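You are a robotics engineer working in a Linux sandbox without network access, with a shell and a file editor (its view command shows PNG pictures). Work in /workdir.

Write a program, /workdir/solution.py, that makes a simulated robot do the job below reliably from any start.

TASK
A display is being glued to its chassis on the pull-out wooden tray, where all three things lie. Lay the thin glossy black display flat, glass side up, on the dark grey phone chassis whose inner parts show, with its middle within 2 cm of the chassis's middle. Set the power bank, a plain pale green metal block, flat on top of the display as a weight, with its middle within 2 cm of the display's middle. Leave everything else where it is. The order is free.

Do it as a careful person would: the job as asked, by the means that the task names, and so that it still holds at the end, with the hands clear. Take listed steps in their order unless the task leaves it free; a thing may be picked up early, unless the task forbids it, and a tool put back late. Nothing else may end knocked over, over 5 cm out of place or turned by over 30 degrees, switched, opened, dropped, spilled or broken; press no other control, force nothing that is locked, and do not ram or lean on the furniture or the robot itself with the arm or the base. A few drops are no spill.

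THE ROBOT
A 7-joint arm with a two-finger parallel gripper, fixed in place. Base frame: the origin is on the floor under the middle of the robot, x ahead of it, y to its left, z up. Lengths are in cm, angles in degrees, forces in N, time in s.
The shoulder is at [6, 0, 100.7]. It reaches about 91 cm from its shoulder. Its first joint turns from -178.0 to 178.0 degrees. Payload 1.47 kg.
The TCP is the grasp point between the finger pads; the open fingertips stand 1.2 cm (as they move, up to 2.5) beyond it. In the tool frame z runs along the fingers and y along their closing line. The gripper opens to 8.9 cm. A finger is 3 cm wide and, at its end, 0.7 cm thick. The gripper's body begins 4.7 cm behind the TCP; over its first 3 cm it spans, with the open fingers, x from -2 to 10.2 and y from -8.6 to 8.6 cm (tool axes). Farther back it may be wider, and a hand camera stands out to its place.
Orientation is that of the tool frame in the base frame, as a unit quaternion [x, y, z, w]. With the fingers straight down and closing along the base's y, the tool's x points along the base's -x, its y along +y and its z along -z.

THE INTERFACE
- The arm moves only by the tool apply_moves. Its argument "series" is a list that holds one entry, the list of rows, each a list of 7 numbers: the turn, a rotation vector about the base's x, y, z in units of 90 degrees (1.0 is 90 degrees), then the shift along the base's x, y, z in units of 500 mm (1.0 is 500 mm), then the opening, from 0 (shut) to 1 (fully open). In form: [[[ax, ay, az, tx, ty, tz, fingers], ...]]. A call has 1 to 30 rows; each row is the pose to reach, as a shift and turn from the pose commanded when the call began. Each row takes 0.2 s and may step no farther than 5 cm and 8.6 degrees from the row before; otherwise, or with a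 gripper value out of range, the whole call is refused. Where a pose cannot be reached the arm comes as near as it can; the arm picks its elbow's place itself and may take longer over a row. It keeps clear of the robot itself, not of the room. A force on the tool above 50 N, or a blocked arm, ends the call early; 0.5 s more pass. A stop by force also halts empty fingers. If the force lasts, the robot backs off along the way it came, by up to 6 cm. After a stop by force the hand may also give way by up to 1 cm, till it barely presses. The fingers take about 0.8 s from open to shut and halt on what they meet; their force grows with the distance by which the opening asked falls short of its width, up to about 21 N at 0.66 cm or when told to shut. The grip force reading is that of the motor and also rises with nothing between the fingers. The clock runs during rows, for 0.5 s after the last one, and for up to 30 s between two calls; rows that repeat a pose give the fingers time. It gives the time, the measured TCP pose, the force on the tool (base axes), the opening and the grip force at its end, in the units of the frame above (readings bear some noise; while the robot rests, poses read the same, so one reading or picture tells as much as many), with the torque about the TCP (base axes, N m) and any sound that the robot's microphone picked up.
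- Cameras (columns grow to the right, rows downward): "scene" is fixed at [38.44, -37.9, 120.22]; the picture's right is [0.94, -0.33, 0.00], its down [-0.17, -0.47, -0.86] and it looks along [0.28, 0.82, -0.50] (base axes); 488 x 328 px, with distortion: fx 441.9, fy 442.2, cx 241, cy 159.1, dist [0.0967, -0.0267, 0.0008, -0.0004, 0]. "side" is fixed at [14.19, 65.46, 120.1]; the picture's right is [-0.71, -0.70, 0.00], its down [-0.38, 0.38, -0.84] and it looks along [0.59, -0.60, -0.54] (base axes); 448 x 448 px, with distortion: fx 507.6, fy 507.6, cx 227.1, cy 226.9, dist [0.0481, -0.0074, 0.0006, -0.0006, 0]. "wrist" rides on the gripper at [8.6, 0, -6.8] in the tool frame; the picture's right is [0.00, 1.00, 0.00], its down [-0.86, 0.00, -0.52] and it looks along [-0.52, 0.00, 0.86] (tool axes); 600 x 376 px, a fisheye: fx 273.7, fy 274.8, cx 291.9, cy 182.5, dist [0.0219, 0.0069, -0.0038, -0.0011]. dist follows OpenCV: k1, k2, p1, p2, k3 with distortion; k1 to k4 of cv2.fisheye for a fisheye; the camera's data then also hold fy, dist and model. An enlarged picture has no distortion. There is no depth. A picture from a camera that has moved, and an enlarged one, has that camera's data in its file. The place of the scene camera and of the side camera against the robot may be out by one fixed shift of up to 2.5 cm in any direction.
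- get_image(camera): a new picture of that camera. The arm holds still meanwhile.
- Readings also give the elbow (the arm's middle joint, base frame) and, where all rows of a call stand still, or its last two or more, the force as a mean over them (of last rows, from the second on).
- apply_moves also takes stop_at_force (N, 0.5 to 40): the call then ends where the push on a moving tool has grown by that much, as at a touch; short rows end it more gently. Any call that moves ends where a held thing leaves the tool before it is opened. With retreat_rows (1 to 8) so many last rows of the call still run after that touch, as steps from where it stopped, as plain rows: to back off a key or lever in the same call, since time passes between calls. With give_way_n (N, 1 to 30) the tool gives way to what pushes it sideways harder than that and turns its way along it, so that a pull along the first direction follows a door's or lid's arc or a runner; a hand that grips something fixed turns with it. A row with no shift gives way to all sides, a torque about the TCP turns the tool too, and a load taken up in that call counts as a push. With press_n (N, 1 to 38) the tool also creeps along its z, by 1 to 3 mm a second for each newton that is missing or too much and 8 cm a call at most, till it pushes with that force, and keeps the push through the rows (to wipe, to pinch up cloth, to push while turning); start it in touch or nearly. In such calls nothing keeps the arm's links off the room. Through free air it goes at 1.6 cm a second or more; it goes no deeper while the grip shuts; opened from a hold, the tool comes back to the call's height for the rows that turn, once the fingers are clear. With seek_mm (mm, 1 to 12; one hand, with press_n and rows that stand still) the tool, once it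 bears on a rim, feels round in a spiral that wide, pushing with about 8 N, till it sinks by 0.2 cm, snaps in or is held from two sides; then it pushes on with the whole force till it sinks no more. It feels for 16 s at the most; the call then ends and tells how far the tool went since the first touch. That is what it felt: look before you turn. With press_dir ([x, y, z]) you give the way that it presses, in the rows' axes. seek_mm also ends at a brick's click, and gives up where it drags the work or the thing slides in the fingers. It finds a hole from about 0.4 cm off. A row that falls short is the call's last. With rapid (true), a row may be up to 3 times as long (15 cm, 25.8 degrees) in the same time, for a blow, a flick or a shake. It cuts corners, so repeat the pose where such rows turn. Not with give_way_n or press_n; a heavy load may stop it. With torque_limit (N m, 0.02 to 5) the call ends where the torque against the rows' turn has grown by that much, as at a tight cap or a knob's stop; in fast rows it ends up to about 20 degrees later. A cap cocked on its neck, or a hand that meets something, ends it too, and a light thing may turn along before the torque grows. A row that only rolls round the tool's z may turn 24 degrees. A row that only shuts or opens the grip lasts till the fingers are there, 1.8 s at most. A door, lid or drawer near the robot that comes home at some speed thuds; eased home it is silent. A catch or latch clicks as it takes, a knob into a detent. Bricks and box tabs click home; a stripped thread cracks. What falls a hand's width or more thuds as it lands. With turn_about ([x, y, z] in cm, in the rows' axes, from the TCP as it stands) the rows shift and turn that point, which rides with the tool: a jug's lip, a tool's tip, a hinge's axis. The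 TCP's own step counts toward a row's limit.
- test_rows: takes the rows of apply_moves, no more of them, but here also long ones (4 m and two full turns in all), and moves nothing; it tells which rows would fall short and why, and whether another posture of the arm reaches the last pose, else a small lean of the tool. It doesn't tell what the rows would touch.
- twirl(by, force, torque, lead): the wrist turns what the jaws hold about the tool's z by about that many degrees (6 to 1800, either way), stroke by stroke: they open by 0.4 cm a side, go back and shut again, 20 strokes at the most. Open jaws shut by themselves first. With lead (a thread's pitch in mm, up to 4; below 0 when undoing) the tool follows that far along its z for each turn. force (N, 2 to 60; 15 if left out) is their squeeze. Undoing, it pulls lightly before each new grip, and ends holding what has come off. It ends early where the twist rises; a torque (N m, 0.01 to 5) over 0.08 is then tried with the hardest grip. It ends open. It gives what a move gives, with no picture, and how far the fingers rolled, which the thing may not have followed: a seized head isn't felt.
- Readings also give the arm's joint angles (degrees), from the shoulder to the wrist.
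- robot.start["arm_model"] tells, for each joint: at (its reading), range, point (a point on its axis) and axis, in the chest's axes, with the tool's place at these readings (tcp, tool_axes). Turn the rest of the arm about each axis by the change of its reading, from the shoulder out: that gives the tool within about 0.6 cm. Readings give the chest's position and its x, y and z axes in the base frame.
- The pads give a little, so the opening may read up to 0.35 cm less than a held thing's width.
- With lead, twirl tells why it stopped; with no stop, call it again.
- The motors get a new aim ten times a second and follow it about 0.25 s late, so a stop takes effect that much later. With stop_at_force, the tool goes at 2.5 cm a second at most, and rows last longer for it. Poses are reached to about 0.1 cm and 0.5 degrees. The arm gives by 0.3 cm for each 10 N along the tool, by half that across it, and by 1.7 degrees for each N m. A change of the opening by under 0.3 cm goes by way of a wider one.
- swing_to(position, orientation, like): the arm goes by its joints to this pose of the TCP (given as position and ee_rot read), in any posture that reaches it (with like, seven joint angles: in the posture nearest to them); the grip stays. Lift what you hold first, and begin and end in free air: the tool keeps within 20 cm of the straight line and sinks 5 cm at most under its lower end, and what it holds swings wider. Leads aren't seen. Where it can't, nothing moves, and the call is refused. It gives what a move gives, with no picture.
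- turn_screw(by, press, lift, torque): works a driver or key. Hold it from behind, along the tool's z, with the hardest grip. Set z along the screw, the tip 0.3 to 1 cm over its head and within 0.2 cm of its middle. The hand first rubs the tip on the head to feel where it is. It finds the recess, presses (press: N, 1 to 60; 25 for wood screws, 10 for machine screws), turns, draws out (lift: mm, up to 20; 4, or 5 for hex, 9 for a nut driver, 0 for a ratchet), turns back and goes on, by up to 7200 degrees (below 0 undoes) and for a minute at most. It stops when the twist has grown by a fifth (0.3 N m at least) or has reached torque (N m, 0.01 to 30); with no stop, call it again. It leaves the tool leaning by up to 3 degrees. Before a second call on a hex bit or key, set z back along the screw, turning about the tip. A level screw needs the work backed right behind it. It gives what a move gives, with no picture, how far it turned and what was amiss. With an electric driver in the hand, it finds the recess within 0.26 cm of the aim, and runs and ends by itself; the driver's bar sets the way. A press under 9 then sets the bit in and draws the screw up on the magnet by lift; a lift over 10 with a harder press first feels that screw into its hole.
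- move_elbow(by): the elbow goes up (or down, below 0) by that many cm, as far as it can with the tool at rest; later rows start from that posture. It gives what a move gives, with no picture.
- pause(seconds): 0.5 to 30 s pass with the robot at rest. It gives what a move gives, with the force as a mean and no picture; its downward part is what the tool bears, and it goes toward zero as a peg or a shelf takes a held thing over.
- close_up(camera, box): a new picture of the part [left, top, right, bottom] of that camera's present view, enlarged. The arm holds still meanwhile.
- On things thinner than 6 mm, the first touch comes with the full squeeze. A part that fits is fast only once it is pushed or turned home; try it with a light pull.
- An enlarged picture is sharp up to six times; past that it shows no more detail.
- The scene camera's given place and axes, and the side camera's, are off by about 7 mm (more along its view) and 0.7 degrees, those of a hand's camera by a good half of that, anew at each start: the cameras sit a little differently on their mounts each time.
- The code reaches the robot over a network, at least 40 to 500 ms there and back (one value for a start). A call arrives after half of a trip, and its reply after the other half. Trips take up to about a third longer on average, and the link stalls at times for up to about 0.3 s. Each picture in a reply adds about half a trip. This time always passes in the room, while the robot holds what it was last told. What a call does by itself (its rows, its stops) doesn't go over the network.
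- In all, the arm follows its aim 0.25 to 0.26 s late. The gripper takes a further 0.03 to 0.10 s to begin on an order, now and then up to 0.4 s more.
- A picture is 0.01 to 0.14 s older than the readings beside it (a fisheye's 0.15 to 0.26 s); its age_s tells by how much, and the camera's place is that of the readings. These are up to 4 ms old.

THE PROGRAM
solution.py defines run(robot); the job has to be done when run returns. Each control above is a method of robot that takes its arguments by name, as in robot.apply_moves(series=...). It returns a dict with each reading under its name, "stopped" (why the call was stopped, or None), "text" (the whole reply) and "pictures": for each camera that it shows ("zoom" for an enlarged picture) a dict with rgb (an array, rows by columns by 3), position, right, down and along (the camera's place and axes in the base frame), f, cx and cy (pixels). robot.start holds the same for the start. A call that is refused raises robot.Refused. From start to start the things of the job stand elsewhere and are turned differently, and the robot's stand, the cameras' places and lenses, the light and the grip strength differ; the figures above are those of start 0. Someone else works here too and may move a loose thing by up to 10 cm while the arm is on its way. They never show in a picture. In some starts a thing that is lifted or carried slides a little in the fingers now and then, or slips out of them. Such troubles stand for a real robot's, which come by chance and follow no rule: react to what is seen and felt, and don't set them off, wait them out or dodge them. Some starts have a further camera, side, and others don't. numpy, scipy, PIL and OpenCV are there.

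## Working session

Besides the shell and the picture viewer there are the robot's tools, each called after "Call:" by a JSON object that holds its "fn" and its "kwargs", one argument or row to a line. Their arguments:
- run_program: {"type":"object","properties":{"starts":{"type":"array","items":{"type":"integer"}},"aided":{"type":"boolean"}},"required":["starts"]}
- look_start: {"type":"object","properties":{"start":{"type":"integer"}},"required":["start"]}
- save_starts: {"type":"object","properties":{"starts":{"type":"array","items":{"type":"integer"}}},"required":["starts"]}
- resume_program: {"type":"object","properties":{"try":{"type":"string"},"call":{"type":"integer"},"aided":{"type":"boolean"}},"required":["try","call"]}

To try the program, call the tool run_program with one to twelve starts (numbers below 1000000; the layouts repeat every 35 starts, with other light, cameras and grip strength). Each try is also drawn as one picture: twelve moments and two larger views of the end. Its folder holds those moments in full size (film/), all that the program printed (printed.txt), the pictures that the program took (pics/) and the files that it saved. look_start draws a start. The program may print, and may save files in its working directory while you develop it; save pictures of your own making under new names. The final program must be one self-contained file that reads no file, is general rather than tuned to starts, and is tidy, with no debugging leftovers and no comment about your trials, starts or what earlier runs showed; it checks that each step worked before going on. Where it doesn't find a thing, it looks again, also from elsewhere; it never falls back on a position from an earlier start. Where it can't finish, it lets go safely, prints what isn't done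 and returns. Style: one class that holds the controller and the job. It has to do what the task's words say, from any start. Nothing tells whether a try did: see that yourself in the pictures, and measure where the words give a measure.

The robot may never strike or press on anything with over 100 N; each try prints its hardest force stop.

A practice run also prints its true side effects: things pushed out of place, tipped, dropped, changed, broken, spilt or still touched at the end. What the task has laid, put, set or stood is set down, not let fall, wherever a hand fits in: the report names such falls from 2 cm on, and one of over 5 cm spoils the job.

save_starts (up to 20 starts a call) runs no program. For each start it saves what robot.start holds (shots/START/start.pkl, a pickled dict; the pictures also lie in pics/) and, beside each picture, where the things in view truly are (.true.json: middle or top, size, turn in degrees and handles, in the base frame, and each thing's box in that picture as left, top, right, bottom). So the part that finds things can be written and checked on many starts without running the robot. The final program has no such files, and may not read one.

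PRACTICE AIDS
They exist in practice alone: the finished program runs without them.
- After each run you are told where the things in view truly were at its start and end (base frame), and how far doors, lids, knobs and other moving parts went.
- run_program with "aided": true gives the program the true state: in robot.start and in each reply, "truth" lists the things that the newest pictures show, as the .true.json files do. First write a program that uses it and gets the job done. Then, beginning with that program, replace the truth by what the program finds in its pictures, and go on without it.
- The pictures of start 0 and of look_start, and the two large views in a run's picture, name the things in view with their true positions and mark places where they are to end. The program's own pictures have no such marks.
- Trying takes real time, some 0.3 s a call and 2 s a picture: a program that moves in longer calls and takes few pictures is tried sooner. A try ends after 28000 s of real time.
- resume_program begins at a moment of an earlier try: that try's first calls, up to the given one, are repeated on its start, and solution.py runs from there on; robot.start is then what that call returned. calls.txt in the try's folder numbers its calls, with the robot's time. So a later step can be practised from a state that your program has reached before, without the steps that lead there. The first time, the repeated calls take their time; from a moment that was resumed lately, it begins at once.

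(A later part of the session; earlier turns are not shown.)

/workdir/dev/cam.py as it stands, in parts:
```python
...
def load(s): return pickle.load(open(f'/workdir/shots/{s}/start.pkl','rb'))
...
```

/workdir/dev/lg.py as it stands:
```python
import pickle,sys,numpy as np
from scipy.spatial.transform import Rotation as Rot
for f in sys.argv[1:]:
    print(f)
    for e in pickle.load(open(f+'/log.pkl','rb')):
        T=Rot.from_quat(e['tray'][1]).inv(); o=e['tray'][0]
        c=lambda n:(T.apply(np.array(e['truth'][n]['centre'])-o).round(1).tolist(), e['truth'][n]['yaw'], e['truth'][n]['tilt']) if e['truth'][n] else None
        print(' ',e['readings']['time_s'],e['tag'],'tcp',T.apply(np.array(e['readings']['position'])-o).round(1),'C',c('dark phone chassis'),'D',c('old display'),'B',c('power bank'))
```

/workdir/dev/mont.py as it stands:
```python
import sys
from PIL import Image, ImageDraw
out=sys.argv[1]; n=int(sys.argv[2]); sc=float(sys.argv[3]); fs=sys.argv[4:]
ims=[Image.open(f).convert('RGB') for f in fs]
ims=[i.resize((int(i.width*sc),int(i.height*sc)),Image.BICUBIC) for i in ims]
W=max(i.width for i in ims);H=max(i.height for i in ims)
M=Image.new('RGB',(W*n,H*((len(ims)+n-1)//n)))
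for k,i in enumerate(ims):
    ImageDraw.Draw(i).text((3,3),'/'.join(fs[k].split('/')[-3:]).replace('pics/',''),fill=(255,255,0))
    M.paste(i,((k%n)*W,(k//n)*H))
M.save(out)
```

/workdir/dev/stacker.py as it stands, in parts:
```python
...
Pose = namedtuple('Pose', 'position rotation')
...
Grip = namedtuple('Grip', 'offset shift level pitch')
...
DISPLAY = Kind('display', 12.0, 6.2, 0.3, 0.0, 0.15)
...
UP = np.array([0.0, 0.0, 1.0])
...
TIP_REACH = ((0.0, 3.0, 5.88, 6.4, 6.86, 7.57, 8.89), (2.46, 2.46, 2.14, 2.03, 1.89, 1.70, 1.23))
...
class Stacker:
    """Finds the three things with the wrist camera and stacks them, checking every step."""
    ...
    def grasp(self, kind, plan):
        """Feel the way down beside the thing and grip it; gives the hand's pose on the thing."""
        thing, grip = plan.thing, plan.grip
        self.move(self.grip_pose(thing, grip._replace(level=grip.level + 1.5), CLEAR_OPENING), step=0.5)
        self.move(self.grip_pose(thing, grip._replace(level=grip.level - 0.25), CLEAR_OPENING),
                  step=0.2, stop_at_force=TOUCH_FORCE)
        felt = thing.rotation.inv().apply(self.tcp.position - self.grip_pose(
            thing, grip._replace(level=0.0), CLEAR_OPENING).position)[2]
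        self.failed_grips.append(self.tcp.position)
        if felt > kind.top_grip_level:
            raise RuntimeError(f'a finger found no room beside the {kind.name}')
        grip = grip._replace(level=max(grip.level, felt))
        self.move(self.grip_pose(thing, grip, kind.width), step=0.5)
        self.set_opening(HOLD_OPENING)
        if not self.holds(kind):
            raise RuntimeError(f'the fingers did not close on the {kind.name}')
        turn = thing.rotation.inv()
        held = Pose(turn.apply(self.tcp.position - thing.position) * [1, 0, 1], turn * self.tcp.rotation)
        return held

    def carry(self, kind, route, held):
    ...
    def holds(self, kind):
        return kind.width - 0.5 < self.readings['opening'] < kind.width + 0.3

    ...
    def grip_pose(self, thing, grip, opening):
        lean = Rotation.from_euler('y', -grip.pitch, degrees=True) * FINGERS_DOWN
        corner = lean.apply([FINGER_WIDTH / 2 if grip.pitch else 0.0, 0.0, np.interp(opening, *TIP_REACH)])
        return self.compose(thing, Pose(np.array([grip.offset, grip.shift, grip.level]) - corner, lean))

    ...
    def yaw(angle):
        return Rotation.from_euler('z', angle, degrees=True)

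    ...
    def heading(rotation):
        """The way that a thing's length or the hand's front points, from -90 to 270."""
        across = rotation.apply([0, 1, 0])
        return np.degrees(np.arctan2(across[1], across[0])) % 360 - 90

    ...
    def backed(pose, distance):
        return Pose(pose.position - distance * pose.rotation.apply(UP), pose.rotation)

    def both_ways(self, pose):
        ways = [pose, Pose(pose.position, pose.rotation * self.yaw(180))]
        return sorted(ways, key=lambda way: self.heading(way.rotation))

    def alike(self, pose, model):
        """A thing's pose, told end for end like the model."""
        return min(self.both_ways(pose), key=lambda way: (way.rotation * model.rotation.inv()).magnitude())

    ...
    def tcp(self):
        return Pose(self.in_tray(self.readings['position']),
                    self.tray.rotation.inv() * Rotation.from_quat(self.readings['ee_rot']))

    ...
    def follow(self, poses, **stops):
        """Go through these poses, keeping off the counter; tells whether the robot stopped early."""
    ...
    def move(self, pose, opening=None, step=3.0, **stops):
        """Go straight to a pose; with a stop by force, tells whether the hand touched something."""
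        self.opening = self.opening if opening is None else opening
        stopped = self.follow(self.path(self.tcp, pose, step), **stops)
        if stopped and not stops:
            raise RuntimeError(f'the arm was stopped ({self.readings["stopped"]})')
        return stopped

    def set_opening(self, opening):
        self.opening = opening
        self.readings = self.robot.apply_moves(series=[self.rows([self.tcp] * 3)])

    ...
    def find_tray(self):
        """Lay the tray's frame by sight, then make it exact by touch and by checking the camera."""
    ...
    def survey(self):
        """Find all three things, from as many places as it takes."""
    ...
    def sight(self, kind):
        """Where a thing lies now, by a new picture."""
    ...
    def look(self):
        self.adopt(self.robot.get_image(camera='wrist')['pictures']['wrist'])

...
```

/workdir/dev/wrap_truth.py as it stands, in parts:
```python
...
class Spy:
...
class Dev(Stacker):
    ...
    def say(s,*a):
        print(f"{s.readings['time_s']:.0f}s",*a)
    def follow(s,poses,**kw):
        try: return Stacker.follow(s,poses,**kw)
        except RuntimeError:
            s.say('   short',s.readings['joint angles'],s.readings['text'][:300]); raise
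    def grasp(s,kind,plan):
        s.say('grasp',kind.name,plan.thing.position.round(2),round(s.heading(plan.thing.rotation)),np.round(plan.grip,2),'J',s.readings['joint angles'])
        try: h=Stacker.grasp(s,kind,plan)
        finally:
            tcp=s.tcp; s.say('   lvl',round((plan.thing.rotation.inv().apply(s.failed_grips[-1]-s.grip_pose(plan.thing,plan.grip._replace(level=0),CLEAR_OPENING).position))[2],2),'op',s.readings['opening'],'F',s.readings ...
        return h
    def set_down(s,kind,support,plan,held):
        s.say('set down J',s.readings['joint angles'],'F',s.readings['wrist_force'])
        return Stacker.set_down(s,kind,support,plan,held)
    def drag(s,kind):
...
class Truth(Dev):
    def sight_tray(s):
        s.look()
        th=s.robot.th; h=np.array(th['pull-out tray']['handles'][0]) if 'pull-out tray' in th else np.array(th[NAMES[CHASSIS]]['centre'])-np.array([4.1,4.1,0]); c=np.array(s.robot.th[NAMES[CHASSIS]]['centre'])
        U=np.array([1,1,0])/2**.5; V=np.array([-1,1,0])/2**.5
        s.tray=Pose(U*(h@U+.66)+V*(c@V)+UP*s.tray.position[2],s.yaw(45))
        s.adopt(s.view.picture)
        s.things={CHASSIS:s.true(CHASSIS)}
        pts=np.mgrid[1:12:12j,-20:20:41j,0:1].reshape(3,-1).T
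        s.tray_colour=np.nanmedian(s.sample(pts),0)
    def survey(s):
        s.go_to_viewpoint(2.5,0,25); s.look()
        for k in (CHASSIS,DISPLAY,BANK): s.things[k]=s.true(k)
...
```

View /workdir/dev/m.png

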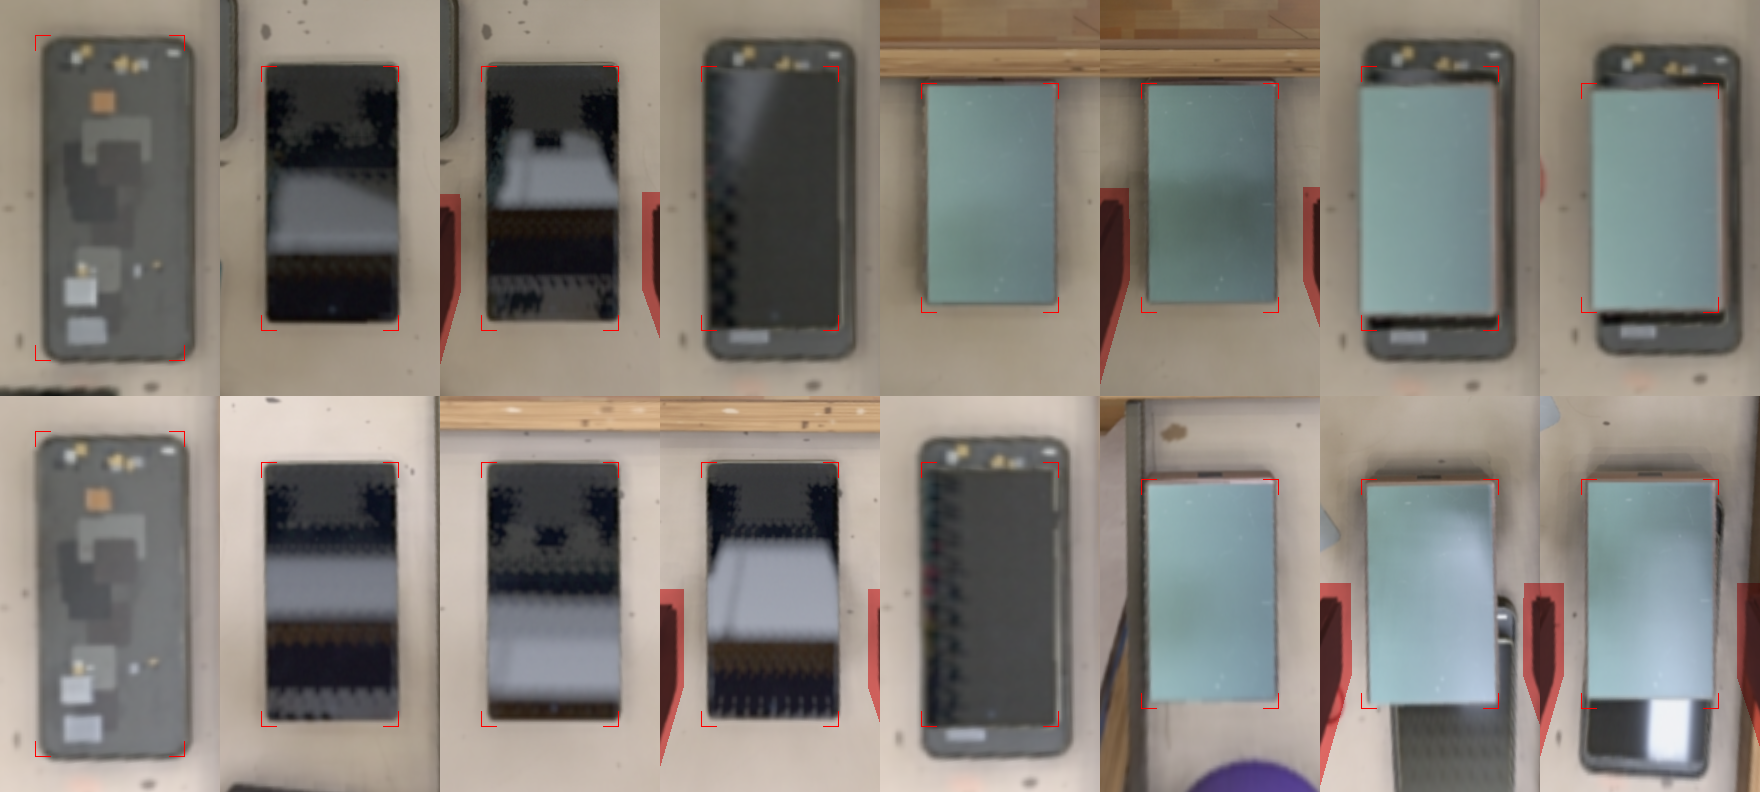

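```bash
cd /workdir/dev; python - <<'E'
w=open('wrap_truth.py').read()
a=w.index("    def sight_tray(s):"); b=w.index("    def survey(s):")
w=w[:a]+w[b:]
w=w.replace("""        try: return Stacker.follow(s,poses,**kw)
""","""        try:
            r=Stacker.follow(s,poses,**kw)
            if r and not kw: s.say('   stop',s.tcp.position.round(1),s.readings['stopped'][:60],s.readings['opening'])
            return r
""")
w=w.replace("'J',s.readings['joint angles'])\n        try","'J',np.round(s.readings['joint angles'])[4:])\n        try")
w=w.replace("""        s.say('set down J',s.readings['joint angles'],'F',s.readings['wrist_force'])\n""","")
w=w.replace(""",'F',s.readings['wrist_force'])\n        return h""",""")\n        return h""")
open('wrap_truth.py','w').write(w)
E
cat stacker.py wrap_truth.py > ../solution.py; cd ..; python -c "import solution"
```

```text
(no output)
```

Call:
{"fn": "run_program", "kwargs": {
  "starts": [0,4,7,12,14,11,18],
  "aided": true
}}

```text
start 0: the program ran to its end; ended at 102 s after 50 calls; force stops 0; side effects: none; picture: runs/008_start0/film.png
truly, at the start (base frame, cm): old display middle [59.1, 46.1, 67.1], turned -45.0 degrees; dark phone chassis middle [54.8, 29.9, 67.3], turned 48.0 degrees; power bank middle [81.0, 7.0, 67.5], turned -45.0 degrees; rubber band middle [63.2, 31.9, 67.1]; metal bracket middle [66.6, 29.4, 67.1], turned -100.0 degrees; small parts bag middle [68.1, 34.2, 67.3]; stickered sliding door middle [79.2, 28.9, 88.0], slid to 0.0 (shut 27.0, open 0.0); inner sliding door middle [79.9, 30.3, 88.0], slid to 0.0 (shut 36.0, open 0.0); display backing plate middle [73.6, 29.1, 67.0], turned -15.0 degrees; new display middle [66.9, 40.6, 67.1], turned -52.0 degrees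; pull-out tray middle [70.2, 35.9, 66.3], slid to 20.0 (shut 0.0, open 20.0); flex connector middle [65.7, 48.6, 78.1], turned 35.0 degrees; yellow cleaning cloth middle [69.5, 42.6, 67.9]; camera module middle [80.9, 26.3, 67.6], turned -45.0 degrees; clear box lid middle [83.6, 25.6, 70.6], turned -76.0 degrees; red opening pick middle [67.3, 53.8, 78.0], turned -8.0 degrees
truly, at the end (base frame, cm): old display middle [54.8, 29.9, 67.8], turned 48.0 degrees; dark phone chassis middle [54.8, 29.9, 67.3], turned 48.0 degrees; power bank middle [54.8, 29.8, 68.5], turned 48.0 degrees; stickered sliding door middle [79.2, 28.9, 88.0], slid to 0.0 (shut 27.0, open 0.0); inner sliding door middle [79.9, 30.3, 88.0], slid to 0.0 (shut 36.0, open 0.0); rubber band middle [63.2, 31.9, 67.1]; flex connector middle [65.7, 48.6, 78.1], turned 35.0 degrees; metal bracket middle [66.6, 29.4, 67.1], turned -100.0 degrees; small parts bag middle [68.0, 34.2, 67.3]; new display middle [66.9, 40.6, 67.1], turned -52.0 degrees; pull-out tray middle [70.2, 35.9, 66.3], slid to 20.0 (shut 0.0, open 20.0); display backing plate middle [73.6, 29.1, 67.0], turned -15.0 degrees; yellow cleaning cloth middle [69.3, 42.6, 67.9]; red opening pick middle [67.3, 53.8, 78.0], turned -8.0 degrees; scrap antenna bezel middle [60.9, 57.8, 78.7], turned -162.0 degrees; speaker module middle [66.4, 58.0, 78.7], turned 2.0 degrees
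truly, parts that move: stickered sliding door slides from 270 (shut) to 0 (open) mm: 0 at the start, 0 to 0 on the way, 0 at the end; inner sliding door slides from 360 (shut) to 0 (open) mm: 0 at the start, 0 to 0 on the way, 0 at the end; pull-out tray slides from 0 (shut) to 200 (open) mm: 200 at the start, 200 to 200 on the way, 200 at the end; switch board rocker turns from -9 (shut) to 9 (open) degrees: -9 at the start, -9 to -9 on the way, -9 at the end; grey wicket flap turns from 0 (shut) to 88 (open) degrees: 0 at the start, 0 to 0 on the way, 0 at the end
34s grasp display [19.56  8.79  0.  ] 0 [-4.46  0.    0.   16.  ] J [ 32.  24. 154.]
41s    lvl 0.05 op 6.21
71s grasp power bank [  7.21 -34.29   0.  ] 0 [ 0.    0.    0.35 24.  ] J [ 31.  38. 116.]
78s    lvl 0.81 op 6.17
Done: the display lies on the chassis, with the power bank on top.
101s RESULT d-c [0.  0.  0.5] b-d [ 0.  -0.1  0.7] tilt [0, 0] level 66.99 cpu 5

start 4: the program ran to its end; ended at 104 s after 50 calls; force stops 0; side effects: none; picture: runs/008_start4/film.png
truly, at the start (base frame, cm): old display middle [51.5, 52.8, 67.1], turned -45.0 degrees; dark phone chassis middle [60.8, 31.1, 67.3], turned 45.0 degrees; power bank middle [82.0, 14.1, 67.5], turned -45.0 degrees; metal bracket middle [70.1, 32.9, 67.1], turned -100.0 degrees; rubber band middle [66.7, 35.4, 67.1]; stickered sliding door middle [82.7, 32.4, 88.0], slid to 0.0 (shut 27.0, open 0.0); inner sliding door middle [83.5, 33.8, 88.0], slid to 0.0 (shut 36.0, open 0.0); small parts bag middle [71.6, 37.7, 67.3]; display backing plate middle [77.2, 32.6, 67.0], turned -15.0 degrees; pull-out tray middle [73.7, 39.4, 66.3], slid to 20.0 (shut 0.0, open 20.0); camera module middle [85.6, 27.1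, 67.6], turned -15.0 degrees; camera module middle [84.4, 29.8, 67.6], turned -45.0 degrees; clear box lid middle [87.2, 29.1, 70.6], turned -76.0 degrees; new display middle [70.4, 44.1, 67.1], turned -52.0 degrees; clear parts box middle [87.2, 29.1, 68.7], turned -76.0 degrees
truly, at the end (base frame, cm): old display middle [60.8, 31.2, 67.8], turned 45.0 degrees; dark phone chassis middle [60.8, 31.1, 67.3], turned 45.0 degrees; power bank middle [60.8, 31.3, 68.5], turned 45.0 degrees; stickered sliding door middle [82.7, 32.4, 88.0], slid to 0.0 (shut 27.0, open 0.0); inner sliding door middle [83.5, 33.8, 88.0], slid to 0.0 (shut 36.0, open 0.0); rubber band middle [66.7, 35.4, 67.1]; metal bracket middle [70.1, 32.9, 67.1], turned -100.0 degrees; flex connector middle [69.2, 52.1, 78.1], turned 34.0 degrees; small parts bag middle [71.6, 37.6, 67.3]; display backing plate middle [77.2, 32.6, 67.0], turned -15.0 degrees; new display middle [70.4, 44.1, 67.1], turned -52.0 degrees; pull-out tray middle [73.7, 39.4, 66.3], slid to 20.0 (shut 0.0, open 20.0); yellow cleaning cloth middle [72.9, 46.1, 67.9]; red opening pick middle [70.8, 57.3, 78.0], turned -8.0 degrees; scrap antenna bezel middle [64.4, 61.3, 78.7], turned -162.0 degrees; camera module middle [84.4, 29.8, 67.6], turned -45.0 degrees
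truly, parts that move: stickered sliding door slides from 270 (shut) to 0 (open) mm: 0 at the start, 0 to 0 on the way, 0 at the end; inner sliding door slides from 360 (shut) to 0 (open) mm: 0 at the start, 0 to 0 on the way, 0 at the end; pull-out tray slides from 0 (shut) to 200 (open) mm: 200 at the start, 200 to 200 on the way, 200 at the end; switch board rocker turns from -9 (shut) to 9 (open) degrees: -9 at the start, -9 to -9 on the way, -9 at the end
35s grasp display [14.24 21.99  0.  ] 0 [-0.74  0.    0.    0.  ] J [ 22.  58. 175.]
43s    lvl 0.06 op 6.15
73s grasp power bank [  8.18 -26.92   0.  ] 0 [-3.14  0.    0.35 20.  ] J [ 34.  42. 121.]
81s    lvl 0.11 op 6.19
Done: the display lies on the chassis, with the power bank on top.
103s RESULT d-c [0.  0.1 0.5] b-d [0.  0.1 0.7] tilt [0, 0] level 66.98 cpu 5

start 7: the program ran to its end; ended at 220 s after 123 calls; force stops 0; side effects: none; picture: runs/008_start7/film.png
truly, at the start (base frame, cm): old display middle [44.9, 44.6, 67.1], turned -45.0 degrees; dark phone chassis middle [50.6, 32.2, 67.3], turned -134.0 degrees; power bank middle [70.4, 17.0, 67.5], turned -45.0 degrees; rubber band middle [59.6, 35.4, 67.1]; metal bracket middle [63.1, 32.9, 67.1], turned -100.0 degrees; small parts bag middle [64.5, 37.7, 67.3]; stickered sliding door middle [75.6, 32.4, 88.0], slid to 0.0 (shut 27.0, open 0.0); new display middle [63.3, 44.1, 67.1], turned -52.0 degrees; inner sliding door middle [76.4, 33.9, 88.0], slid to 0.0 (shut 36.0, open 0.0); flex connector middle [62.2, 52.1, 78.1], turned 35.0 degrees; display backing plate middle [70.1, 32.6, 67.0], turned -15.0 degrees; pull-out tray middle [66.6, 39.4, 66.3], slid to 20.0 (shut 0.0, open 20.0); yellow cleaning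 cloth middle [65.8, 46.1, 67.9]; scrap antenna bezel middle [57.3, 61.3, 78.7], turned -162.0 degrees
truly, at the end (base frame, cm): old display middle [51.2, 32.7, 67.8], turned 47.0 degrees; dark phone chassis middle [50.8, 32.4, 67.3], turned -133.0 degrees; power bank middle [51.2, 32.8, 68.5], turned 47.0 degrees; stickered sliding door middle [75.6, 32.4, 88.0], slid to 0.0 (shut 27.0, open 0.0); inner sliding door middle [76.4, 33.9, 88.0], slid to 0.0 (shut 36.0, open 0.0); rubber band middle [59.6, 35.4, 67.1]; metal bracket middle [63.1, 32.9, 67.1], turned -100.0 degrees; flex connector middle [62.2, 52.1, 78.1], turned 35.0 degrees; small parts bag middle [64.3, 37.6, 67.3]; new display middle [63.3, 44.1, 67.1], turned -52.0 degrees; pull-out tray middle [66.6, 39.4, 66.3], slid to 19.99 (shut 0.0, open 20.0); display backing plate middle [70.1, 32.7, 67.0], turned -15.0 degrees; yellow cleaning cloth middle [65.8, 46.1, 67.9]; red opening pick middle [63.7, 57.3, 78.0], turned -8.0 degrees; scrap antenna bezel middle [57.3, 61.3, 78.7], turned -162.0 degrees; speaker module middle [62.8, 61.5, 78.7], turned 2.0 degrees
truly, parts that move: stickered sliding door slides from 270 (shut) to 0 (open) mm: 0 at the start, 0 to 0 on the way, 0 at the end; inner sliding door slides from 360 (shut) to 0 (open) mm: 0 at the start, 0 to 0 on the way, 0 at the end; pull-out tray slides from 0 (shut) to 200 (open) mm: 200 at the start, 199.9 to 200 on the way, 199.9 at the end; switch board rocker turns from -9 (shut) to 9 (open) degrees: -9 at the start, -9 to -9 on the way, -9 at the end
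36s grasp display [14.42 14.73  0.  ] 0 [-0.74  0.    0.    0.  ] J [ 23.  49. 172.]
43s    lvl 0.05 op 6.2
52s    stop [6.1 4.8 4. ] stopped in row 2: the held thing left the tool; the commande 5.28
Trouble: the display slipped out of the fingers.
65s grasp display [6.68 7.62 0.7 ] 92 [0.   0.   0.05 0.  ] J [ 6. 37. 82.]
72s    lvl 0.02 op 5.28
Trouble: the fingers did not close on the display.
85s grasp display [8.59 7.68 0.45] 92 [-2.23  0.2   0.14  0.  ] J [ 4. 54. 82.]
92s    lvl 0.13 op 5.34
Trouble: the fingers did not close on the display.
97s drag display
123s grasp display [10.37  9.59  0.  ] 92 [0.74 0.   0.   0.  ] J [ 2. 41. 88.]
130s    lvl 0.06 op 5.33
Trouble: the fingers did not close on the display.
143s grasp display [10.93  9.58  0.  ] 92 [3.71 0.   0.   0.  ] J [ 1. 42. 91.]
150s    lvl 0.04 op 6.17
Trouble: the display slipped out of the fingers.
152s    stop [10.9 13.4  4.1] stopped in row 1: the held thing left the tool; the commande 5.27
Trouble: the arm was stopped (stopped in row 1: the held thing left the tool; the commanded pose is now the measured one).
155s drag display
Trouble: the display is out of reach.
165s grasp display [10.86  9.8   0.  ] 92 [0.74 0.   0.   0.  ] J [ 3. 42. 88.]
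172s    lvl 0.03 op 6.2
193s grasp power bank [  6.98 -24.2    0.  ] 0 [0.   0.   0.35 0.  ] J [ 19.  52. 140.]
200s    lvl 0.07 op 6.17
Done: the display lies on the chassis, with the power bank on top.
220s RESULT d-c [0.4 0.3 0.5] b-d [0.  0.1 0.7] tilt [0, 0] level 66.98 cpu 11

start 12: the program ran to its end; ended at 93 s after 50 calls; force stops 0; side effects: none; picture: runs/008_start12/film.png
truly, at the start (base frame, cm): old display middle [54.1, 48.4, 67.1], turned -45.0 degrees; dark phone chassis middle [60.8, 31.1, 67.3], turned 45.0 degrees; power bank middle [80.9, 16.0, 67.5], turned -45.0 degrees
truly, at the end (base frame, cm): old display middle [60.8, 31.1, 67.8], turned 45.0 degrees; dark phone chassis middle [60.8, 31.1, 67.3], turned 45.0 degrees; power bank middle [60.9, 31.2, 68.5], turned 45.0 degrees; stickered sliding door middle [82.7, 32.4, 88.0], slid to 0.0 (shut 27.0, open 0.0); inner sliding door middle [83.5, 33.9, 88.0], slid to 0.0 (shut 36.0, open 0.0); rubber band middle [66.7, 35.4, 67.1]; metal bracket middle [70.1, 32.9, 67.1], turned -100.0 degrees; flex connector middle [69.2, 52.1, 78.1], turned 35.0 degrees; small parts bag middle [71.5, 37.6, 67.3]; display backing plate middle [77.2, 32.6, 67.0], turned -15.0 degrees; new display middle [70.4, 44.1, 67.1], turned -52.0 degrees; pull-out tray middle [73.7, 39.4, 66.3], slid to 20.0 (shut 0.0, open 20.0); yellow cleaning cloth middle [72.9, 46.1, 67.9]; red opening pick middle [70.8, 57.3, 78.0], turned -8.0 degrees; scrap antenna bezel middle [64.4, 61.3, 78.7], turned -162.0 degrees; camera module middle [84.4, 29.9, 67.6], turned -45.0 degrees
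truly, parts that move: stickered sliding door slides from 270 (shut) to 0 (open) mm: 0 at the start, 0 to 0 on the way, 0 at the end; inner sliding door slides from 360 (shut) to 0 (open) mm: 0 at the start, 0 to 0 on the way, 0 at the end; pull-out tray slides from 0 (shut) to 200 (open) mm: 200 at the start, 200 to 200 on the way, 200 at the end
33s grasp display [12.87 16.9   0.  ] 0 [0. 0. 0. 0.] J [ 12.  54. 175.]
39s    lvl 0.05 op 6.2
66s grasp power bank [  8.58 -24.93   0.  ] 0 [-1.89  0.    0.35 20.  ] J [ 31.  41. 125.]
73s    lvl 0.08 op 6.2
Done: the display lies on the chassis, with the power bank on top.
92s RESULT d-c [0.  0.  0.5] b-d [0.1 0.1 0.7] tilt [0, 0] level 66.97 cpu 7

start 14: the program ran to its end; ended at 133 s after 68 calls; force stops 0; side effects: none; picture: runs/008_start14/film.png
truly, at the start (base frame, cm): old display middle [52.4, 46.7, 67.1], turned -45.0 degrees; dark phone chassis middle [50.2, 27.6, 67.3], turned 45.0 degrees; power bank middle [74.2, 9.0, 67.5], turned -45.0 degrees; rubber band middle [56.1, 31.9, 67.1]; metal bracket middle [59.5, 29.4, 67.1], turned -100.0 degrees; stickered sliding door middle [72.1, 28.9, 88.0], slid to 0.0 (shut 27.0, open 0.0); inner sliding door middle [72.9, 30.3, 88.0], slid to 0.0 (shut 36.0, open 0.0); small parts bag middle [61.0, 34.2, 67.3]; flex connector middle [58.6, 48.6, 78.1], turned 35.0 degrees; new display middle [59.8, 40.6, 67.1], turned -52.0 degrees; pull-out tray middle [63.1, 35.9, 66.3], slid to 20.0 (shut 0.0, open 20.0); display backing plate middle [66.6, 29.1, 67.0], turned -15.0 degrees; yellow cleaning cloth middle [62.4, 42.6, 67.9]; red opening pick middle [60.2, 53.8, 78.0], turned -8.0 degrees; scrap antenna bezel middle [53.8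, 57.8, 78.7], turned -162.0 degrees; camera module middle [73.8, 26.3, 67.6], turned -45.0 degrees
truly, at the end (base frame, cm): old display middle [50.2, 27.6, 67.8], turned 45.0 degrees; dark phone chassis middle [50.2, 27.6, 67.3], turned 45.0 degrees; power bank middle [50.2, 27.6, 68.5], turned 45.0 degrees; stickered sliding door middle [72.1, 28.9, 88.0], slid to 0.0 (shut 27.0, open 0.0); inner sliding door middle [72.9, 30.3, 88.0], slid to 0.0 (shut 36.0, open 0.0); rubber band middle [56.1, 31.9, 67.1]; metal bracket middle [59.5, 29.4, 67.1], turned -100.0 degrees; flex connector middle [58.6, 48.6, 78.1], turned 35.0 degrees; small parts bag middle [61.0, 34.2, 67.3]; display backing plate middle [66.6, 29.1, 67.0], turned -15.0 degrees; new display middle [59.8, 40.6, 67.1], turned -52.0 degrees; pull-out tray middle [63.1, 35.9, 66.3], slid to 20.0 (shut 0.0, open 20.0); yellow cleaning cloth middle [62.3, 42.6, 67.9]; red opening pick middle [60.2, 53.8, 78.0], turned -8.0 degrees; scrap antenna bezel middle [53.8, 57.8, 78.7], turned -162.0 degrees; camera module middle [73.8, 26.3, 67.6], turned -45.0 degrees
truly, parts that move: stickered sliding door slides from 270 (shut) to 0 (open) mm: 0 at the start, 0 to 0 on the way, 0 at the end; inner sliding door slides from 360 (shut) to 0 (open) mm: 0 at the start, 0 to 0 on the way, 0 at the end; pull-out tray slides from 0 (shut) to 200 (open) mm: 200 at the start, 200 to 200 on the way, 200 at the end; switch board rocker turns from -9 (shut) to 9 (open) degrees: -9 at the start, -9 to -9 on the way, -9 at the end
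26s drag display
49s grasp display [17.96 13.23  0.  ] 0 [-4.46  0.    0.    0.  ] J [ 34.  44. 160.]
56s    lvl 0.04 op 5.23
Trouble: the fingers did not close on the display.
67s grasp display [18.1  13.51  0.  ] -1 [-4.46  0.    0.    0.  ] J [ 33.  44. 163.]
74s    lvl 0.05 op 6.23
104s grasp power bank [  9.03 -30.1    0.  ] 0 [0.   0.   0.35 0.  ] J [ 27.  58. 131.]
112s    lvl 0.06 op 6.22
Done: the display lies on the chassis, with the power bank on top.
133s RESULT d-c [0.  0.  0.5] b-d [0.  0.  0.7] tilt [0, 0] level 66.98 cpu 6

start 11: the program ran to its end; ended at 88 s after 49 calls; force stops 0; side effects: none; picture: runs/008_start11/film.png
truly, at the start (base frame, cm): old display middle [46.1, 33.4, 67.1], turned -45.0 degrees; dark phone chassis middle [53.7, 24.1, 67.3], turned 45.0 degrees; power bank middle [76.4, 5.3, 67.5], turned -45.0 degrees; stickered sliding door middle [75.6, 25.4, 88.0], slid to 0.0 (shut 27.0, open 0.0); inner sliding door middle [76.4, 26.8, 88.0], slid to 0.0 (shut 36.0, open 0.0); metal bracket middle [63.1, 25.8, 67.1], turned -100.0 degrees
truly, at the end (base frame, cm): old display middle [53.8, 24.1, 67.8], turned 45.0 degrees; dark phone chassis middle [53.7, 24.1, 67.3], turned 45.0 degrees; power bank middle [53.8, 24.2, 68.5], turned 45.0 degrees; stickered sliding door middle [75.6, 25.4, 88.0], slid to 0.0 (shut 27.0, open 0.0); inner sliding door middle [76.4, 26.8, 88.0], slid to 0.0 (shut 36.0, open 0.0); rubber band middle [59.6, 28.4, 67.1]; metal bracket middle [63.1, 25.8, 67.1], turned -100.0 degrees; flex connector middle [62.2, 45.0, 78.1], turned 35.0 degrees; small parts bag middle [64.5, 30.6, 67.3]; display backing plate middle [70.1, 25.6, 67.0], turned -15.0 degrees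; new display middle [63.3, 37.0, 67.1], turned -52.0 degrees; pull-out tray middle [66.6, 32.4, 66.3], slid to 20.0 (shut 0.0, open 20.0); yellow cleaning cloth middle [65.8, 39.1, 67.9]; red opening pick middle [63.7, 50.3, 78.0], turned -8.0 degrees; scrap antenna bezel middle [57.3, 54.3, 78.7], turned -162.0 degrees; clear box lid middle [80.1, 22.0, 70.6], turned -76.0 degrees
truly, parts that move: stickered sliding door slides from 270 (shut) to 0 (open) mm: 0 at the start, 0 to 0 on the way, 0 at the end; inner sliding door slides from 360 (shut) to 0 (open) mm: 0 at the start, 0 to 0 on the way, 0 at the end; pull-out tray slides from 0 (shut) to 200 (open) mm: 200 at the start, 200 to 200 on the way, 200 at the end; grey wicket flap turns from 0 (shut) to 88 (open) degrees: 0 at the start, 0 to 0 on the way, 0 at the end
28s grasp display [ 6.84 11.97  0.  ] 0 [0. 0. 0. 0.] J [ 10.  30. 168.]
34s    lvl 0.01 op 6.19
60s grasp power bank [  8.43 -29.32   0.  ] 0 [0.   0.   0.35 8.  ] J [ 18.  50. 129.]
67s    lvl 0.14 op 6.18
Done: the display lies on the chassis, with the power bank on top.
88s RESULT d-c [0.1 0.  0.5] b-d [0.  0.1 0.7] tilt [0, 0] level 66.98 cpu 6

start 18: the program ran to its end; ended at 109 s after 55 calls; force stops 0; side effects: none; picture: runs/008_start18/film.png
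truly, at the start (base frame, cm): old display middle [49.9, 46.7, 67.1], turned -45.0 degrees; dark phone chassis middle [53.7, 31.1, 67.3], turned 45.0 degrees; power bank middle [73.0, 18.1, 67.5], turned -45.0 degrees
truly, at the end (base frame, cm): old display middle [53.8, 31.1, 67.8], turned 45.0 degrees; dark phone chassis middle [53.7, 31.1, 67.3], turned 45.0 degrees; power bank middle [53.8, 31.3, 68.5], turned 45.0 degrees; stickered sliding door middle [75.6, 32.4, 88.0], slid to 0.0 (shut 27.0, open 0.0); inner sliding door middle [76.4, 33.9, 88.0], slid to 0.0 (shut 36.0, open 0.0); rubber band middle [59.6, 35.4, 67.1]; metal bracket middle [63.1, 32.9, 67.1], turned -100.0 degrees; small parts bag middle [64.5, 37.7, 67.3]; flex connector middle [62.2, 52.1, 78.1], turned 35.0 degrees; display backing plate middle [70.1, 32.6, 67.0], turned -15.0 degrees; pull-out tray middle [66.6, 39.4, 66.3], slid to 20.0 (shut 0.0, open 20.0); new display middle [63.3, 44.1, 67.1], turned -52.0 degrees; yellow cleaning cloth middle [65.8, 46.1, 67.9]; red opening pick middle [63.7, 57.3, 78.0], turned -8.0 degrees; camera module middle [77.4, 29.9, 67.6], turned -45.0 degrees; clear box lid middle [80.1, 29.1, 70.6], turned -76.0 degrees
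truly, parts that move: stickered sliding door slides from 270 (shut) to 0 (open) mm: 0 at the start, 0 to 0 on the way, 0 at the end; inner sliding door slides from 360 (shut) to 0 (open) mm: 0 at the start, 0 to 0 on the way, 0 at the end; pull-out tray slides from 0 (shut) to 200 (open) mm: 200 at the start, 200 to 200 on the way, 200 at the end
31s grasp display [13.4  15.07  0.  ] 0 [0. 0. 0. 0.] J [ 19.  48. 171.]
39s    lvl 0.01 op 6.18
78s grasp power bank [  6.91 -25.82   0.  ] 0 [0.   0.   0.35 0.  ] J [ 17.  58. 139.]
86s    lvl 0.08 op 6.2
Done: the display lies on the chassis, with the power bank on top.
108s RESULT d-c [0.1 0.  0.5] b-d [0.  0.2 0.7] tilt [0, 0] level 66.99 cpu 7
```

```bash
cd /workdir; python dev/lg.py runs/008_start7 | cut -c1-150 | grep -E "survey|sight " | sed -n 5,22p; python - <<'E'
import pickle
for f in ('008_start7','008_start14'):
  for e in pickle.load(open(f'runs/{f}/log.pkl','rb')):
    if e['tag']=='survey': print(f,e['readings']['time_s'],e['truth']['old display']['foot_top_z'],e['truth']['old display']['tilt'])
E
python dev/mont.py dev/m.png 3 1.0 $(ls runs/008_start7/pics/*wrist.png | sed -n '13p;15p;16p;18p;21p;22p')
```

```text
  32.9 sight tcp [13.6 14.7 10.7] C ([3.8, 0.6, 0.3], -134.0, 0) D ([14.4, 14.7, 0.1], -45.0, 0) B ([7.0, -24.2, 0.5], -45.0, 0)
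  36.5 sight tcp [13.7 14.8  4.5] C ([3.8, 0.6, 0.3], -134.0, 0) D ([14.4, 14.7, 0.1], -45.0, 0) B ([7.0, -24.2, 0.5], -45.0, 0)
  56.8 survey tcp [ 2.5  0.1 25. ] C ([3.8, 0.6, 0.3], -134.0, 0) D ([6.7, 7.6, 0.8], 47.0, 0) B ([7.0, -24.2, 0.5], -45.0, 0)
  61.2 sight tcp [ 6.7  7.5 11.5] C ([3.8, 0.6, 0.3], -134.0, 0) D ([6.7, 7.6, 0.8], 47.0, 0) B ([7.0, -24.2, 0.5], -45.0, 0)
  65.0 sight tcp [6.6 7.6 5.2] C ([3.8, 0.6, 0.3], -134.0, 0) D ([6.7, 7.6, 0.8], 47.0, 0) B ([7.0, -24.2, 0.5], -45.0, 0)
  76.8 survey tcp [ 2.5 -0.  25. ] C ([4.1, 0.6, 0.3], -133.0, 0) D ([8.6, 7.7, 0.6], 47.0, 9) B ([7.0, -24.2, 0.5], -45.0, 0)
  81.0 sight tcp [10.   5.5 11.3] C ([4.1, 0.6, 0.3], -133.0, 0) D ([8.6, 7.7, 0.6], 47.0, 9) B ([7.0, -24.2, 0.5], -45.0, 0)
  85.0 sight tcp [9.1 5.5 5. ] C ([4.1, 0.6, 0.3], -133.0, 0) D ([8.6, 7.7, 0.6], 47.0, 9) B ([7.0, -24.2, 0.5], -45.0, 0)
  97.3 survey tcp [ 2.5  0.  24.9] C ([4.1, 0.6, 0.3], -133.0, 0) D ([9.1, 7.8, 0.6], 47.0, 8) B ([7.0, -24.2, 0.5], -45.0, 0)
  115.1 survey tcp [ 2.5 -0.1 25. ] C ([4.1, 0.6, 0.3], -133.0, 0) D ([10.4, 9.6, 0.1], 47.0, 0) B ([7.0, -24.2, 0.5], -45.0, 0)
  119.1 sight tcp [10.3 10.3 10.8] C ([4.1, 0.6, 0.3], -133.0, 0) D ([10.4, 9.6, 0.1], 47.0, 0) B ([7.0, -24.2, 0.5], -45.0, 0)
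  123.2 sight tcp [10.4 10.3  4.5] C ([4.1, 0.6, 0.3], -133.0, 0) D ([10.4, 9.6, 0.1], 47.0, 0) B ([7.0, -24.2, 0.5], -45.0, 0)
  135.1 survey tcp [ 2.4 -0.1 25. ] C ([4.1, 0.6, 0.3], -133.0, 0) D ([10.9, 9.6, 0.1], 47.0, 0) B ([7.0, -24.2, 0.5], -45.0, 0)
  139.1 sight tcp [10.9 13.4 10.8] C ([4.1, 0.6, 0.3], -133.0, 0) D ([10.9, 9.6, 0.1], 47.0, 0) B ([7.0, -24.2, 0.5], -45.0, 0)
  142.8 sight tcp [10.9 13.3  4.4] C ([4.1, 0.6, 0.3], -133.0, 0) D ([10.9, 9.6, 0.1], 47.0, 0) B ([7.0, -24.2, 0.5], -45.0, 0)
  155.2 survey tcp [ 2.4 -0.1 24.9] C ([4.1, 0.6, 0.3], -133.0, 0) D ([10.9, 9.8, 0.1], 47.0, 0) B ([7.0, -24.2, 0.5], -45.0, 0)
  157.3 survey tcp [ 2.6  0.1 25. ] C ([4.1, 0.6, 0.3], -133.0, 0) D ([10.9, 9.8, 0.1], 47.0, 0) B ([7.0, -24.2, 0.5], -45.0, 0)
  161.2 sight tcp [10.9 10.5 10.8] C ([4.1, 0.6, 0.3], -133.0, 0) D ([10.9, 9.8, 0.1], 47.0, 0) B ([7.0, -24.2, 0.5], -45.0, 0)
008_start7 23.6 [67.0, 67.3] 0
008_start7 56.8 [67.7, 68.0] 0
008_start7 76.8 [67.0, 68.3] 9
008_start7 97.3 [67.0, 68.2] 8
008_start7 115.1 [67.0, 67.3] 0
008_start7 135.1 [67.0, 67.3] 0
008_start7 155.2 [67.0, 67.3] 0
008_start7 157.3 [67.0, 67.3] 0
008_start7 185.5 [67.7, 68.0] 0
008_start7 219.7 [67.7, 68.0] 0
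008_start14 25.7 [67.0, 67.3] 0
008_start14 42.1 [67.0, 67.3] 0
008_start14 60.4 [67.0, 67.3] 0
008_start14 95.8 [67.7, 68.0] 0
008_start14 132.8 [67.7, 68.0] 0
```

View /workdir/dev/m.png

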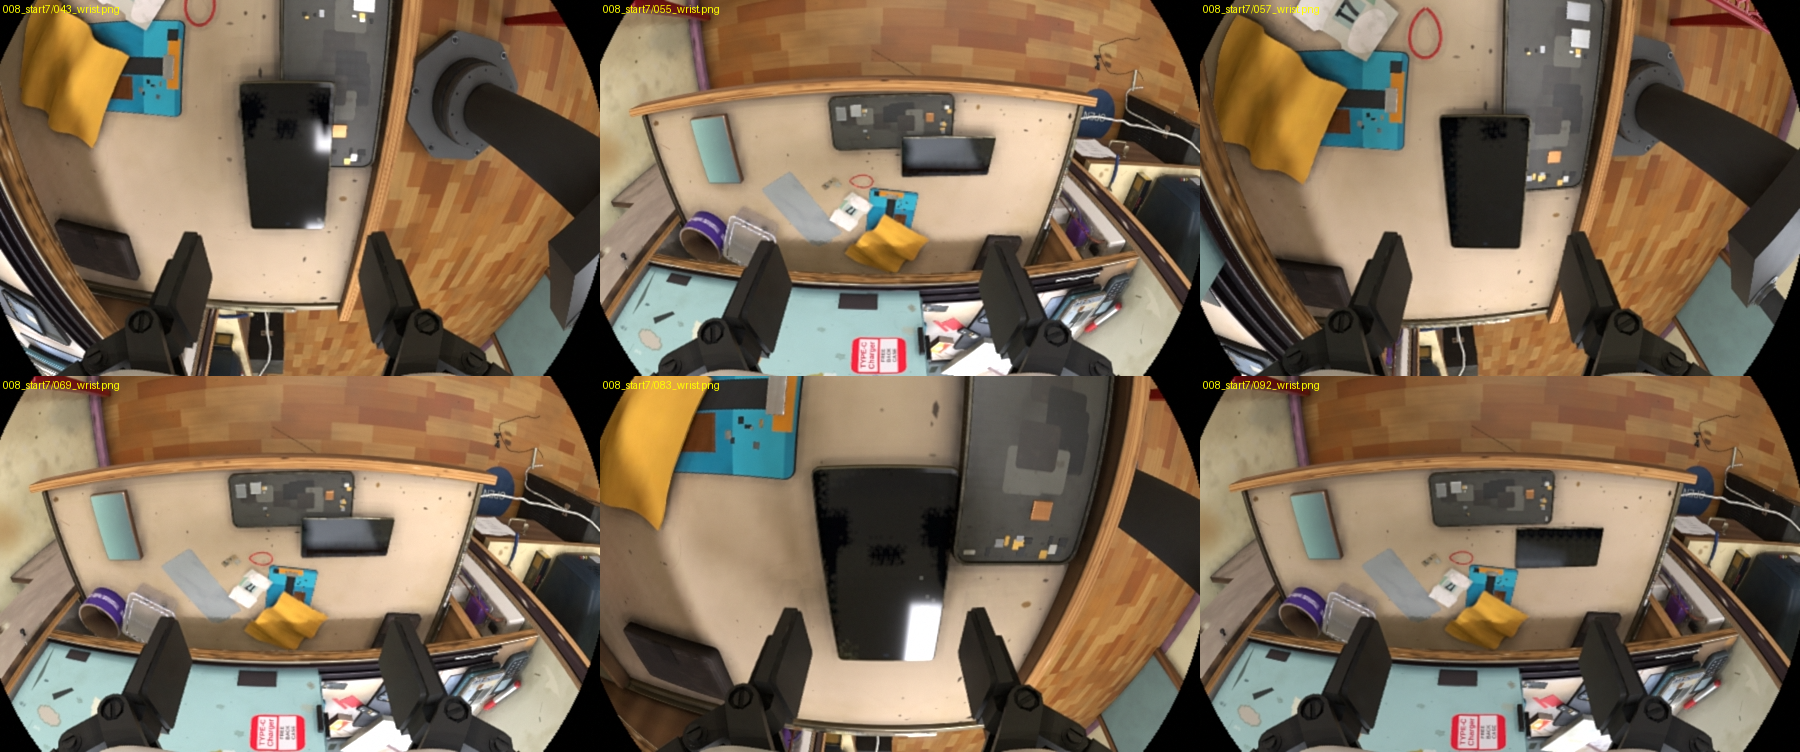

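```bash
cd /workdir/dev; cat > exp1.py <<'E'

def run(robot):
    s=Truth(Spy(robot)); s.find_tray(); s.survey()
    def lvl(op):
        t=s.tcp; c=t.position+t.rotation.apply([[x,y*op/2,np.interp(op,*TIP_REACH)] for x in(1.5,-1.5) for y in (1,-1)]); return c[:,2].round(2)
    for i,(lift,pitch,turn) in enumerate([(.29,0,0),(.2,0,0),(.1,0,0),(0,0,0),(.1,8,90),(.29,0,90),(.2,0,90),(.1,0,90),(0,0,90),(.35,0,90)]):
        s.move(Pose(s.tcp.position*[1,1,0]+UP*10,s.tcp.rotation)) if i else None
        th=s.sight(DISPLAY); th=s.both_ways(th)[0]
        if s.heading(th.rotation)<-30: th=s.both_ways(th)[1]
        g=Grip(0,0,0,pitch)
        s.move(s.backed(s.grip_pose(th,g,7.1),2.6),7.1); th=s.alike(s.sight(DISPLAY),th)
        s.move(s.grip_pose(th,g._replace(level=1.5),7.1),step=.5)
        r=s.move(s.grip_pose(th,g._replace(level=-.25),7.1),step=.2,stop_at_force=3); a=lvl(7.1); f0=s.readings['wrist_force'][2]
        if lift: s.move(Pose(s.tcp.position+UP*lift,s.grip_pose(th,g,7.1).rotation),step=.5)
        b=lvl(7.1); s.set_opening(5.3); c=lvl(6.2); op=s.readings['opening']; f=s.readings['wrist_force']
        s.move(Pose(s.tcp.position+UP*1.5,s.tcp.rotation),step=1,stop_at_force=30); op2=s.readings['opening']
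        s.look(); t=s.robot.th['old display']
        print(lift,pitch,r,'touch',a,f0,'lifted',b,'closed',c,op,f,'up',op2,t['foot_top_z'],'tcp',s.readings['position'][2])
        goal=s.grip_pose(Pose(np.array([8,20,1.5]),s.yaw(turn)),g,6.2)
        if s.holds(DISPLAY): s.move(goal,step=1.5); s.move(Pose(goal.position-UP*2,goal.rotation),step=.2,stop_at_force=3)
        s.set_opening(7.1)
E
cat stacker.py wrap_truth.py exp1.py > ../solution.py
```

```text
(no output)
```

Call:
{"fn": "run_program", "kwargs": {
  "starts": [14],
  "aided": true
}}

```text
start 14: the program ran to its end; ended at 210 s after 138 calls; force stops 0; side effects: none; picture: runs/009_start14/film.png
truly, at the start (base frame, cm): old display middle [52.4, 46.7, 67.1], turned -45.0 degrees; dark phone chassis middle [50.2, 27.6, 67.3], turned 45.0 degrees; power bank middle [74.2, 9.0, 67.5], turned -45.0 degrees; rubber band middle [56.1, 31.9, 67.1]; metal bracket middle [59.5, 29.4, 67.1], turned -100.0 degrees; stickered sliding door middle [72.1, 28.9, 88.0], slid to 0.0 (shut 27.0, open 0.0); inner sliding door middle [72.9, 30.3, 88.0], slid to 0.0 (shut 36.0, open 0.0); small parts bag middle [61.0, 34.2, 67.3]; flex connector middle [58.6, 48.6, 78.1], turned 35.0 degrees; new display middle [59.8, 40.6, 67.1], turned -52.0 degrees; pull-out tray middle [63.1, 35.9, 66.3], slid to 20.0 (shut 0.0, open 20.0); display backing plate middle [66.6, 29.1, 67.0], turned -15.0 degrees; yellow cleaning cloth middle [62.4, 42.6, 67.9]; red opening pick middle [60.2, 53.8, 78.0], turned -8.0 degrees; scrap antenna bezel middle [53.8, 57.8, 78.7], turned -162.0 degrees; camera module middle [73.8, 26.3, 67.6], turned -45.0 degrees
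truly, at the end (base frame, cm): old display middle [38.2, 44.0, 67.1], turned 45.0 degrees; dark phone chassis middle [50.2, 27.6, 67.3], turned 45.0 degrees; power bank middle [74.2, 9.0, 67.5], turned -45.0 degrees; flip cover middle [51.2, 58.4, 67.6], turned -52.0 degrees; rubber band middle [56.1, 31.9, 67.1]; new display middle [59.8, 40.6, 67.1], turned -52.0 degrees; flex connector middle [58.6, 48.6, 78.1], turned 35.0 degrees; scrap antenna bezel middle [53.8, 57.8, 78.7], turned -162.0 degrees; yellow cleaning cloth middle [62.3, 42.6, 67.9]; small parts bag middle [60.5, 33.8, 67.3]; metal bracket middle [59.5, 29.4, 67.1], turned -100.0 degrees; phone case middle [56.7, 60.0, 78.2], turned -55.0 degrees; pull-out tray middle [63.1, 35.9, 66.3], slid to 19.98 (shut 0.0, open 20.0); loose display middle [48.0, 68.6, 78.1], turned -44.0 degrees; cracked phone middle [45.6, 69.8, 78.7], turned -45.0 degrees; teal phone chassis middle [46.3, 70.0, 79.5], turned -47.0 degrees
truly, parts that move: stickered sliding door slides from 270 (shut) to 0 (open) mm: 0 at the start, 0 to 0 on the way, 0 at the end; inner sliding door slides from 360 (shut) to 0 (open) mm: 0 at the start, 0 to 0 on the way, 0 at the end; pull-out tray slides from 0 (shut) to 200 (open) mm: 200 at the start, 199.8 to 200 on the way, 199.8 at the end; switch board rocker turns from -9 (shut) to 9 (open) degrees: -9 at the start, -9 to -9 on the way, -9 at the end
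0.29 0 True touch [0.03 0.03 0.03 0.03] -0.3 lifted [0.36 0.35 0.36 0.35] closed [0.46 0.46 0.48 0.48] 5.32 [-0.4, 0.4, 4.9] up 5.3 [67.0, 67.3] tcp 70.64
0.2 0 True touch [0.03 0.03 0.03 0.03] 0.4 lifted [0.23 0.23 0.23 0.23] closed [0.03 0.03 0.03 0.03] 6.21 [-0.8, 0.5, 1.4] up 6.21 [68.5, 68.8] tcp 70.57
0.1 0 True touch [0.04 0.05 0.04 0.05] 0.0 lifted [0.13 0.14 0.13 0.14] closed [0.09 0.04 0.1  0.05] 6.2 [0.6, -0.5, 2.6] up 6.2 [68.3, 68.6] tcp 70.45
0 0 True touch [0.05 0.05 0.04 0.04] 0.4 lifted [0.05 0.05 0.04 0.04] closed [0.03 0.03 0.03 0.03] 6.21 [0.7, -0.4, 3.8] up 6.21 [68.2, 68.6] tcp 70.34
0.1 8 True touch [0.02 0.02 0.44 0.44] -0.5 lifted [0.13 0.13 0.55 0.55] closed [0.04 0.03 0.47 0.45] 6.21 [1.3, -0.4, 2.1] up 6.21 [68.3, 68.7] tcp 70.62
0.29 0 True touch [0.05 0.06 0.05 0.05] 1.2 lifted [0.29 0.3  0.29 0.29] closed [0.08 0.08 0.07 0.08] 6.19 [0.7, -0.4, 0.6] up 6.19 [68.4, 68.7] tcp 70.56
0.2 0 True touch [0.04 0.07 0.04 0.07] 0.9 lifted [0.19 0.22 0.19 0.22] closed [0.02 0.03 0.02 0.03] 6.21 [-0.2, -0.2, 2.2] up 6.21 [68.5, 68.8] tcp 70.57
0.1 0 True touch [-0.01 -0.01 -0.01 -0.01] 0.0 lifted [0.13 0.14 0.13 0.14] closed [0.05 0.04 0.05 0.05] 6.2 [-0.7, -1.4, 3.9] up 6.2 [68.3, 68.6] tcp 70.39
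0 0 True touch [0.04 0.03 0.06 0.04] 0.6 lifted [0.04 0.03 0.06 0.04] closed [0.01 0.01 0.02 0.03] 6.19 [0.1, 0.2, 3.9] up 6.19 [68.2, 68.5] tcp 70.31
0.35 0 True touch [0.05 0.04 0.04 0.04] 0.1 lifted [0.33 0.36 0.34 0.38] closed [0.38 0.44 0.39 0.45] 5.32 [-0.5, 0.1, 4.0] up 5.26 [67.0, 67.3] tcp 70.65
```

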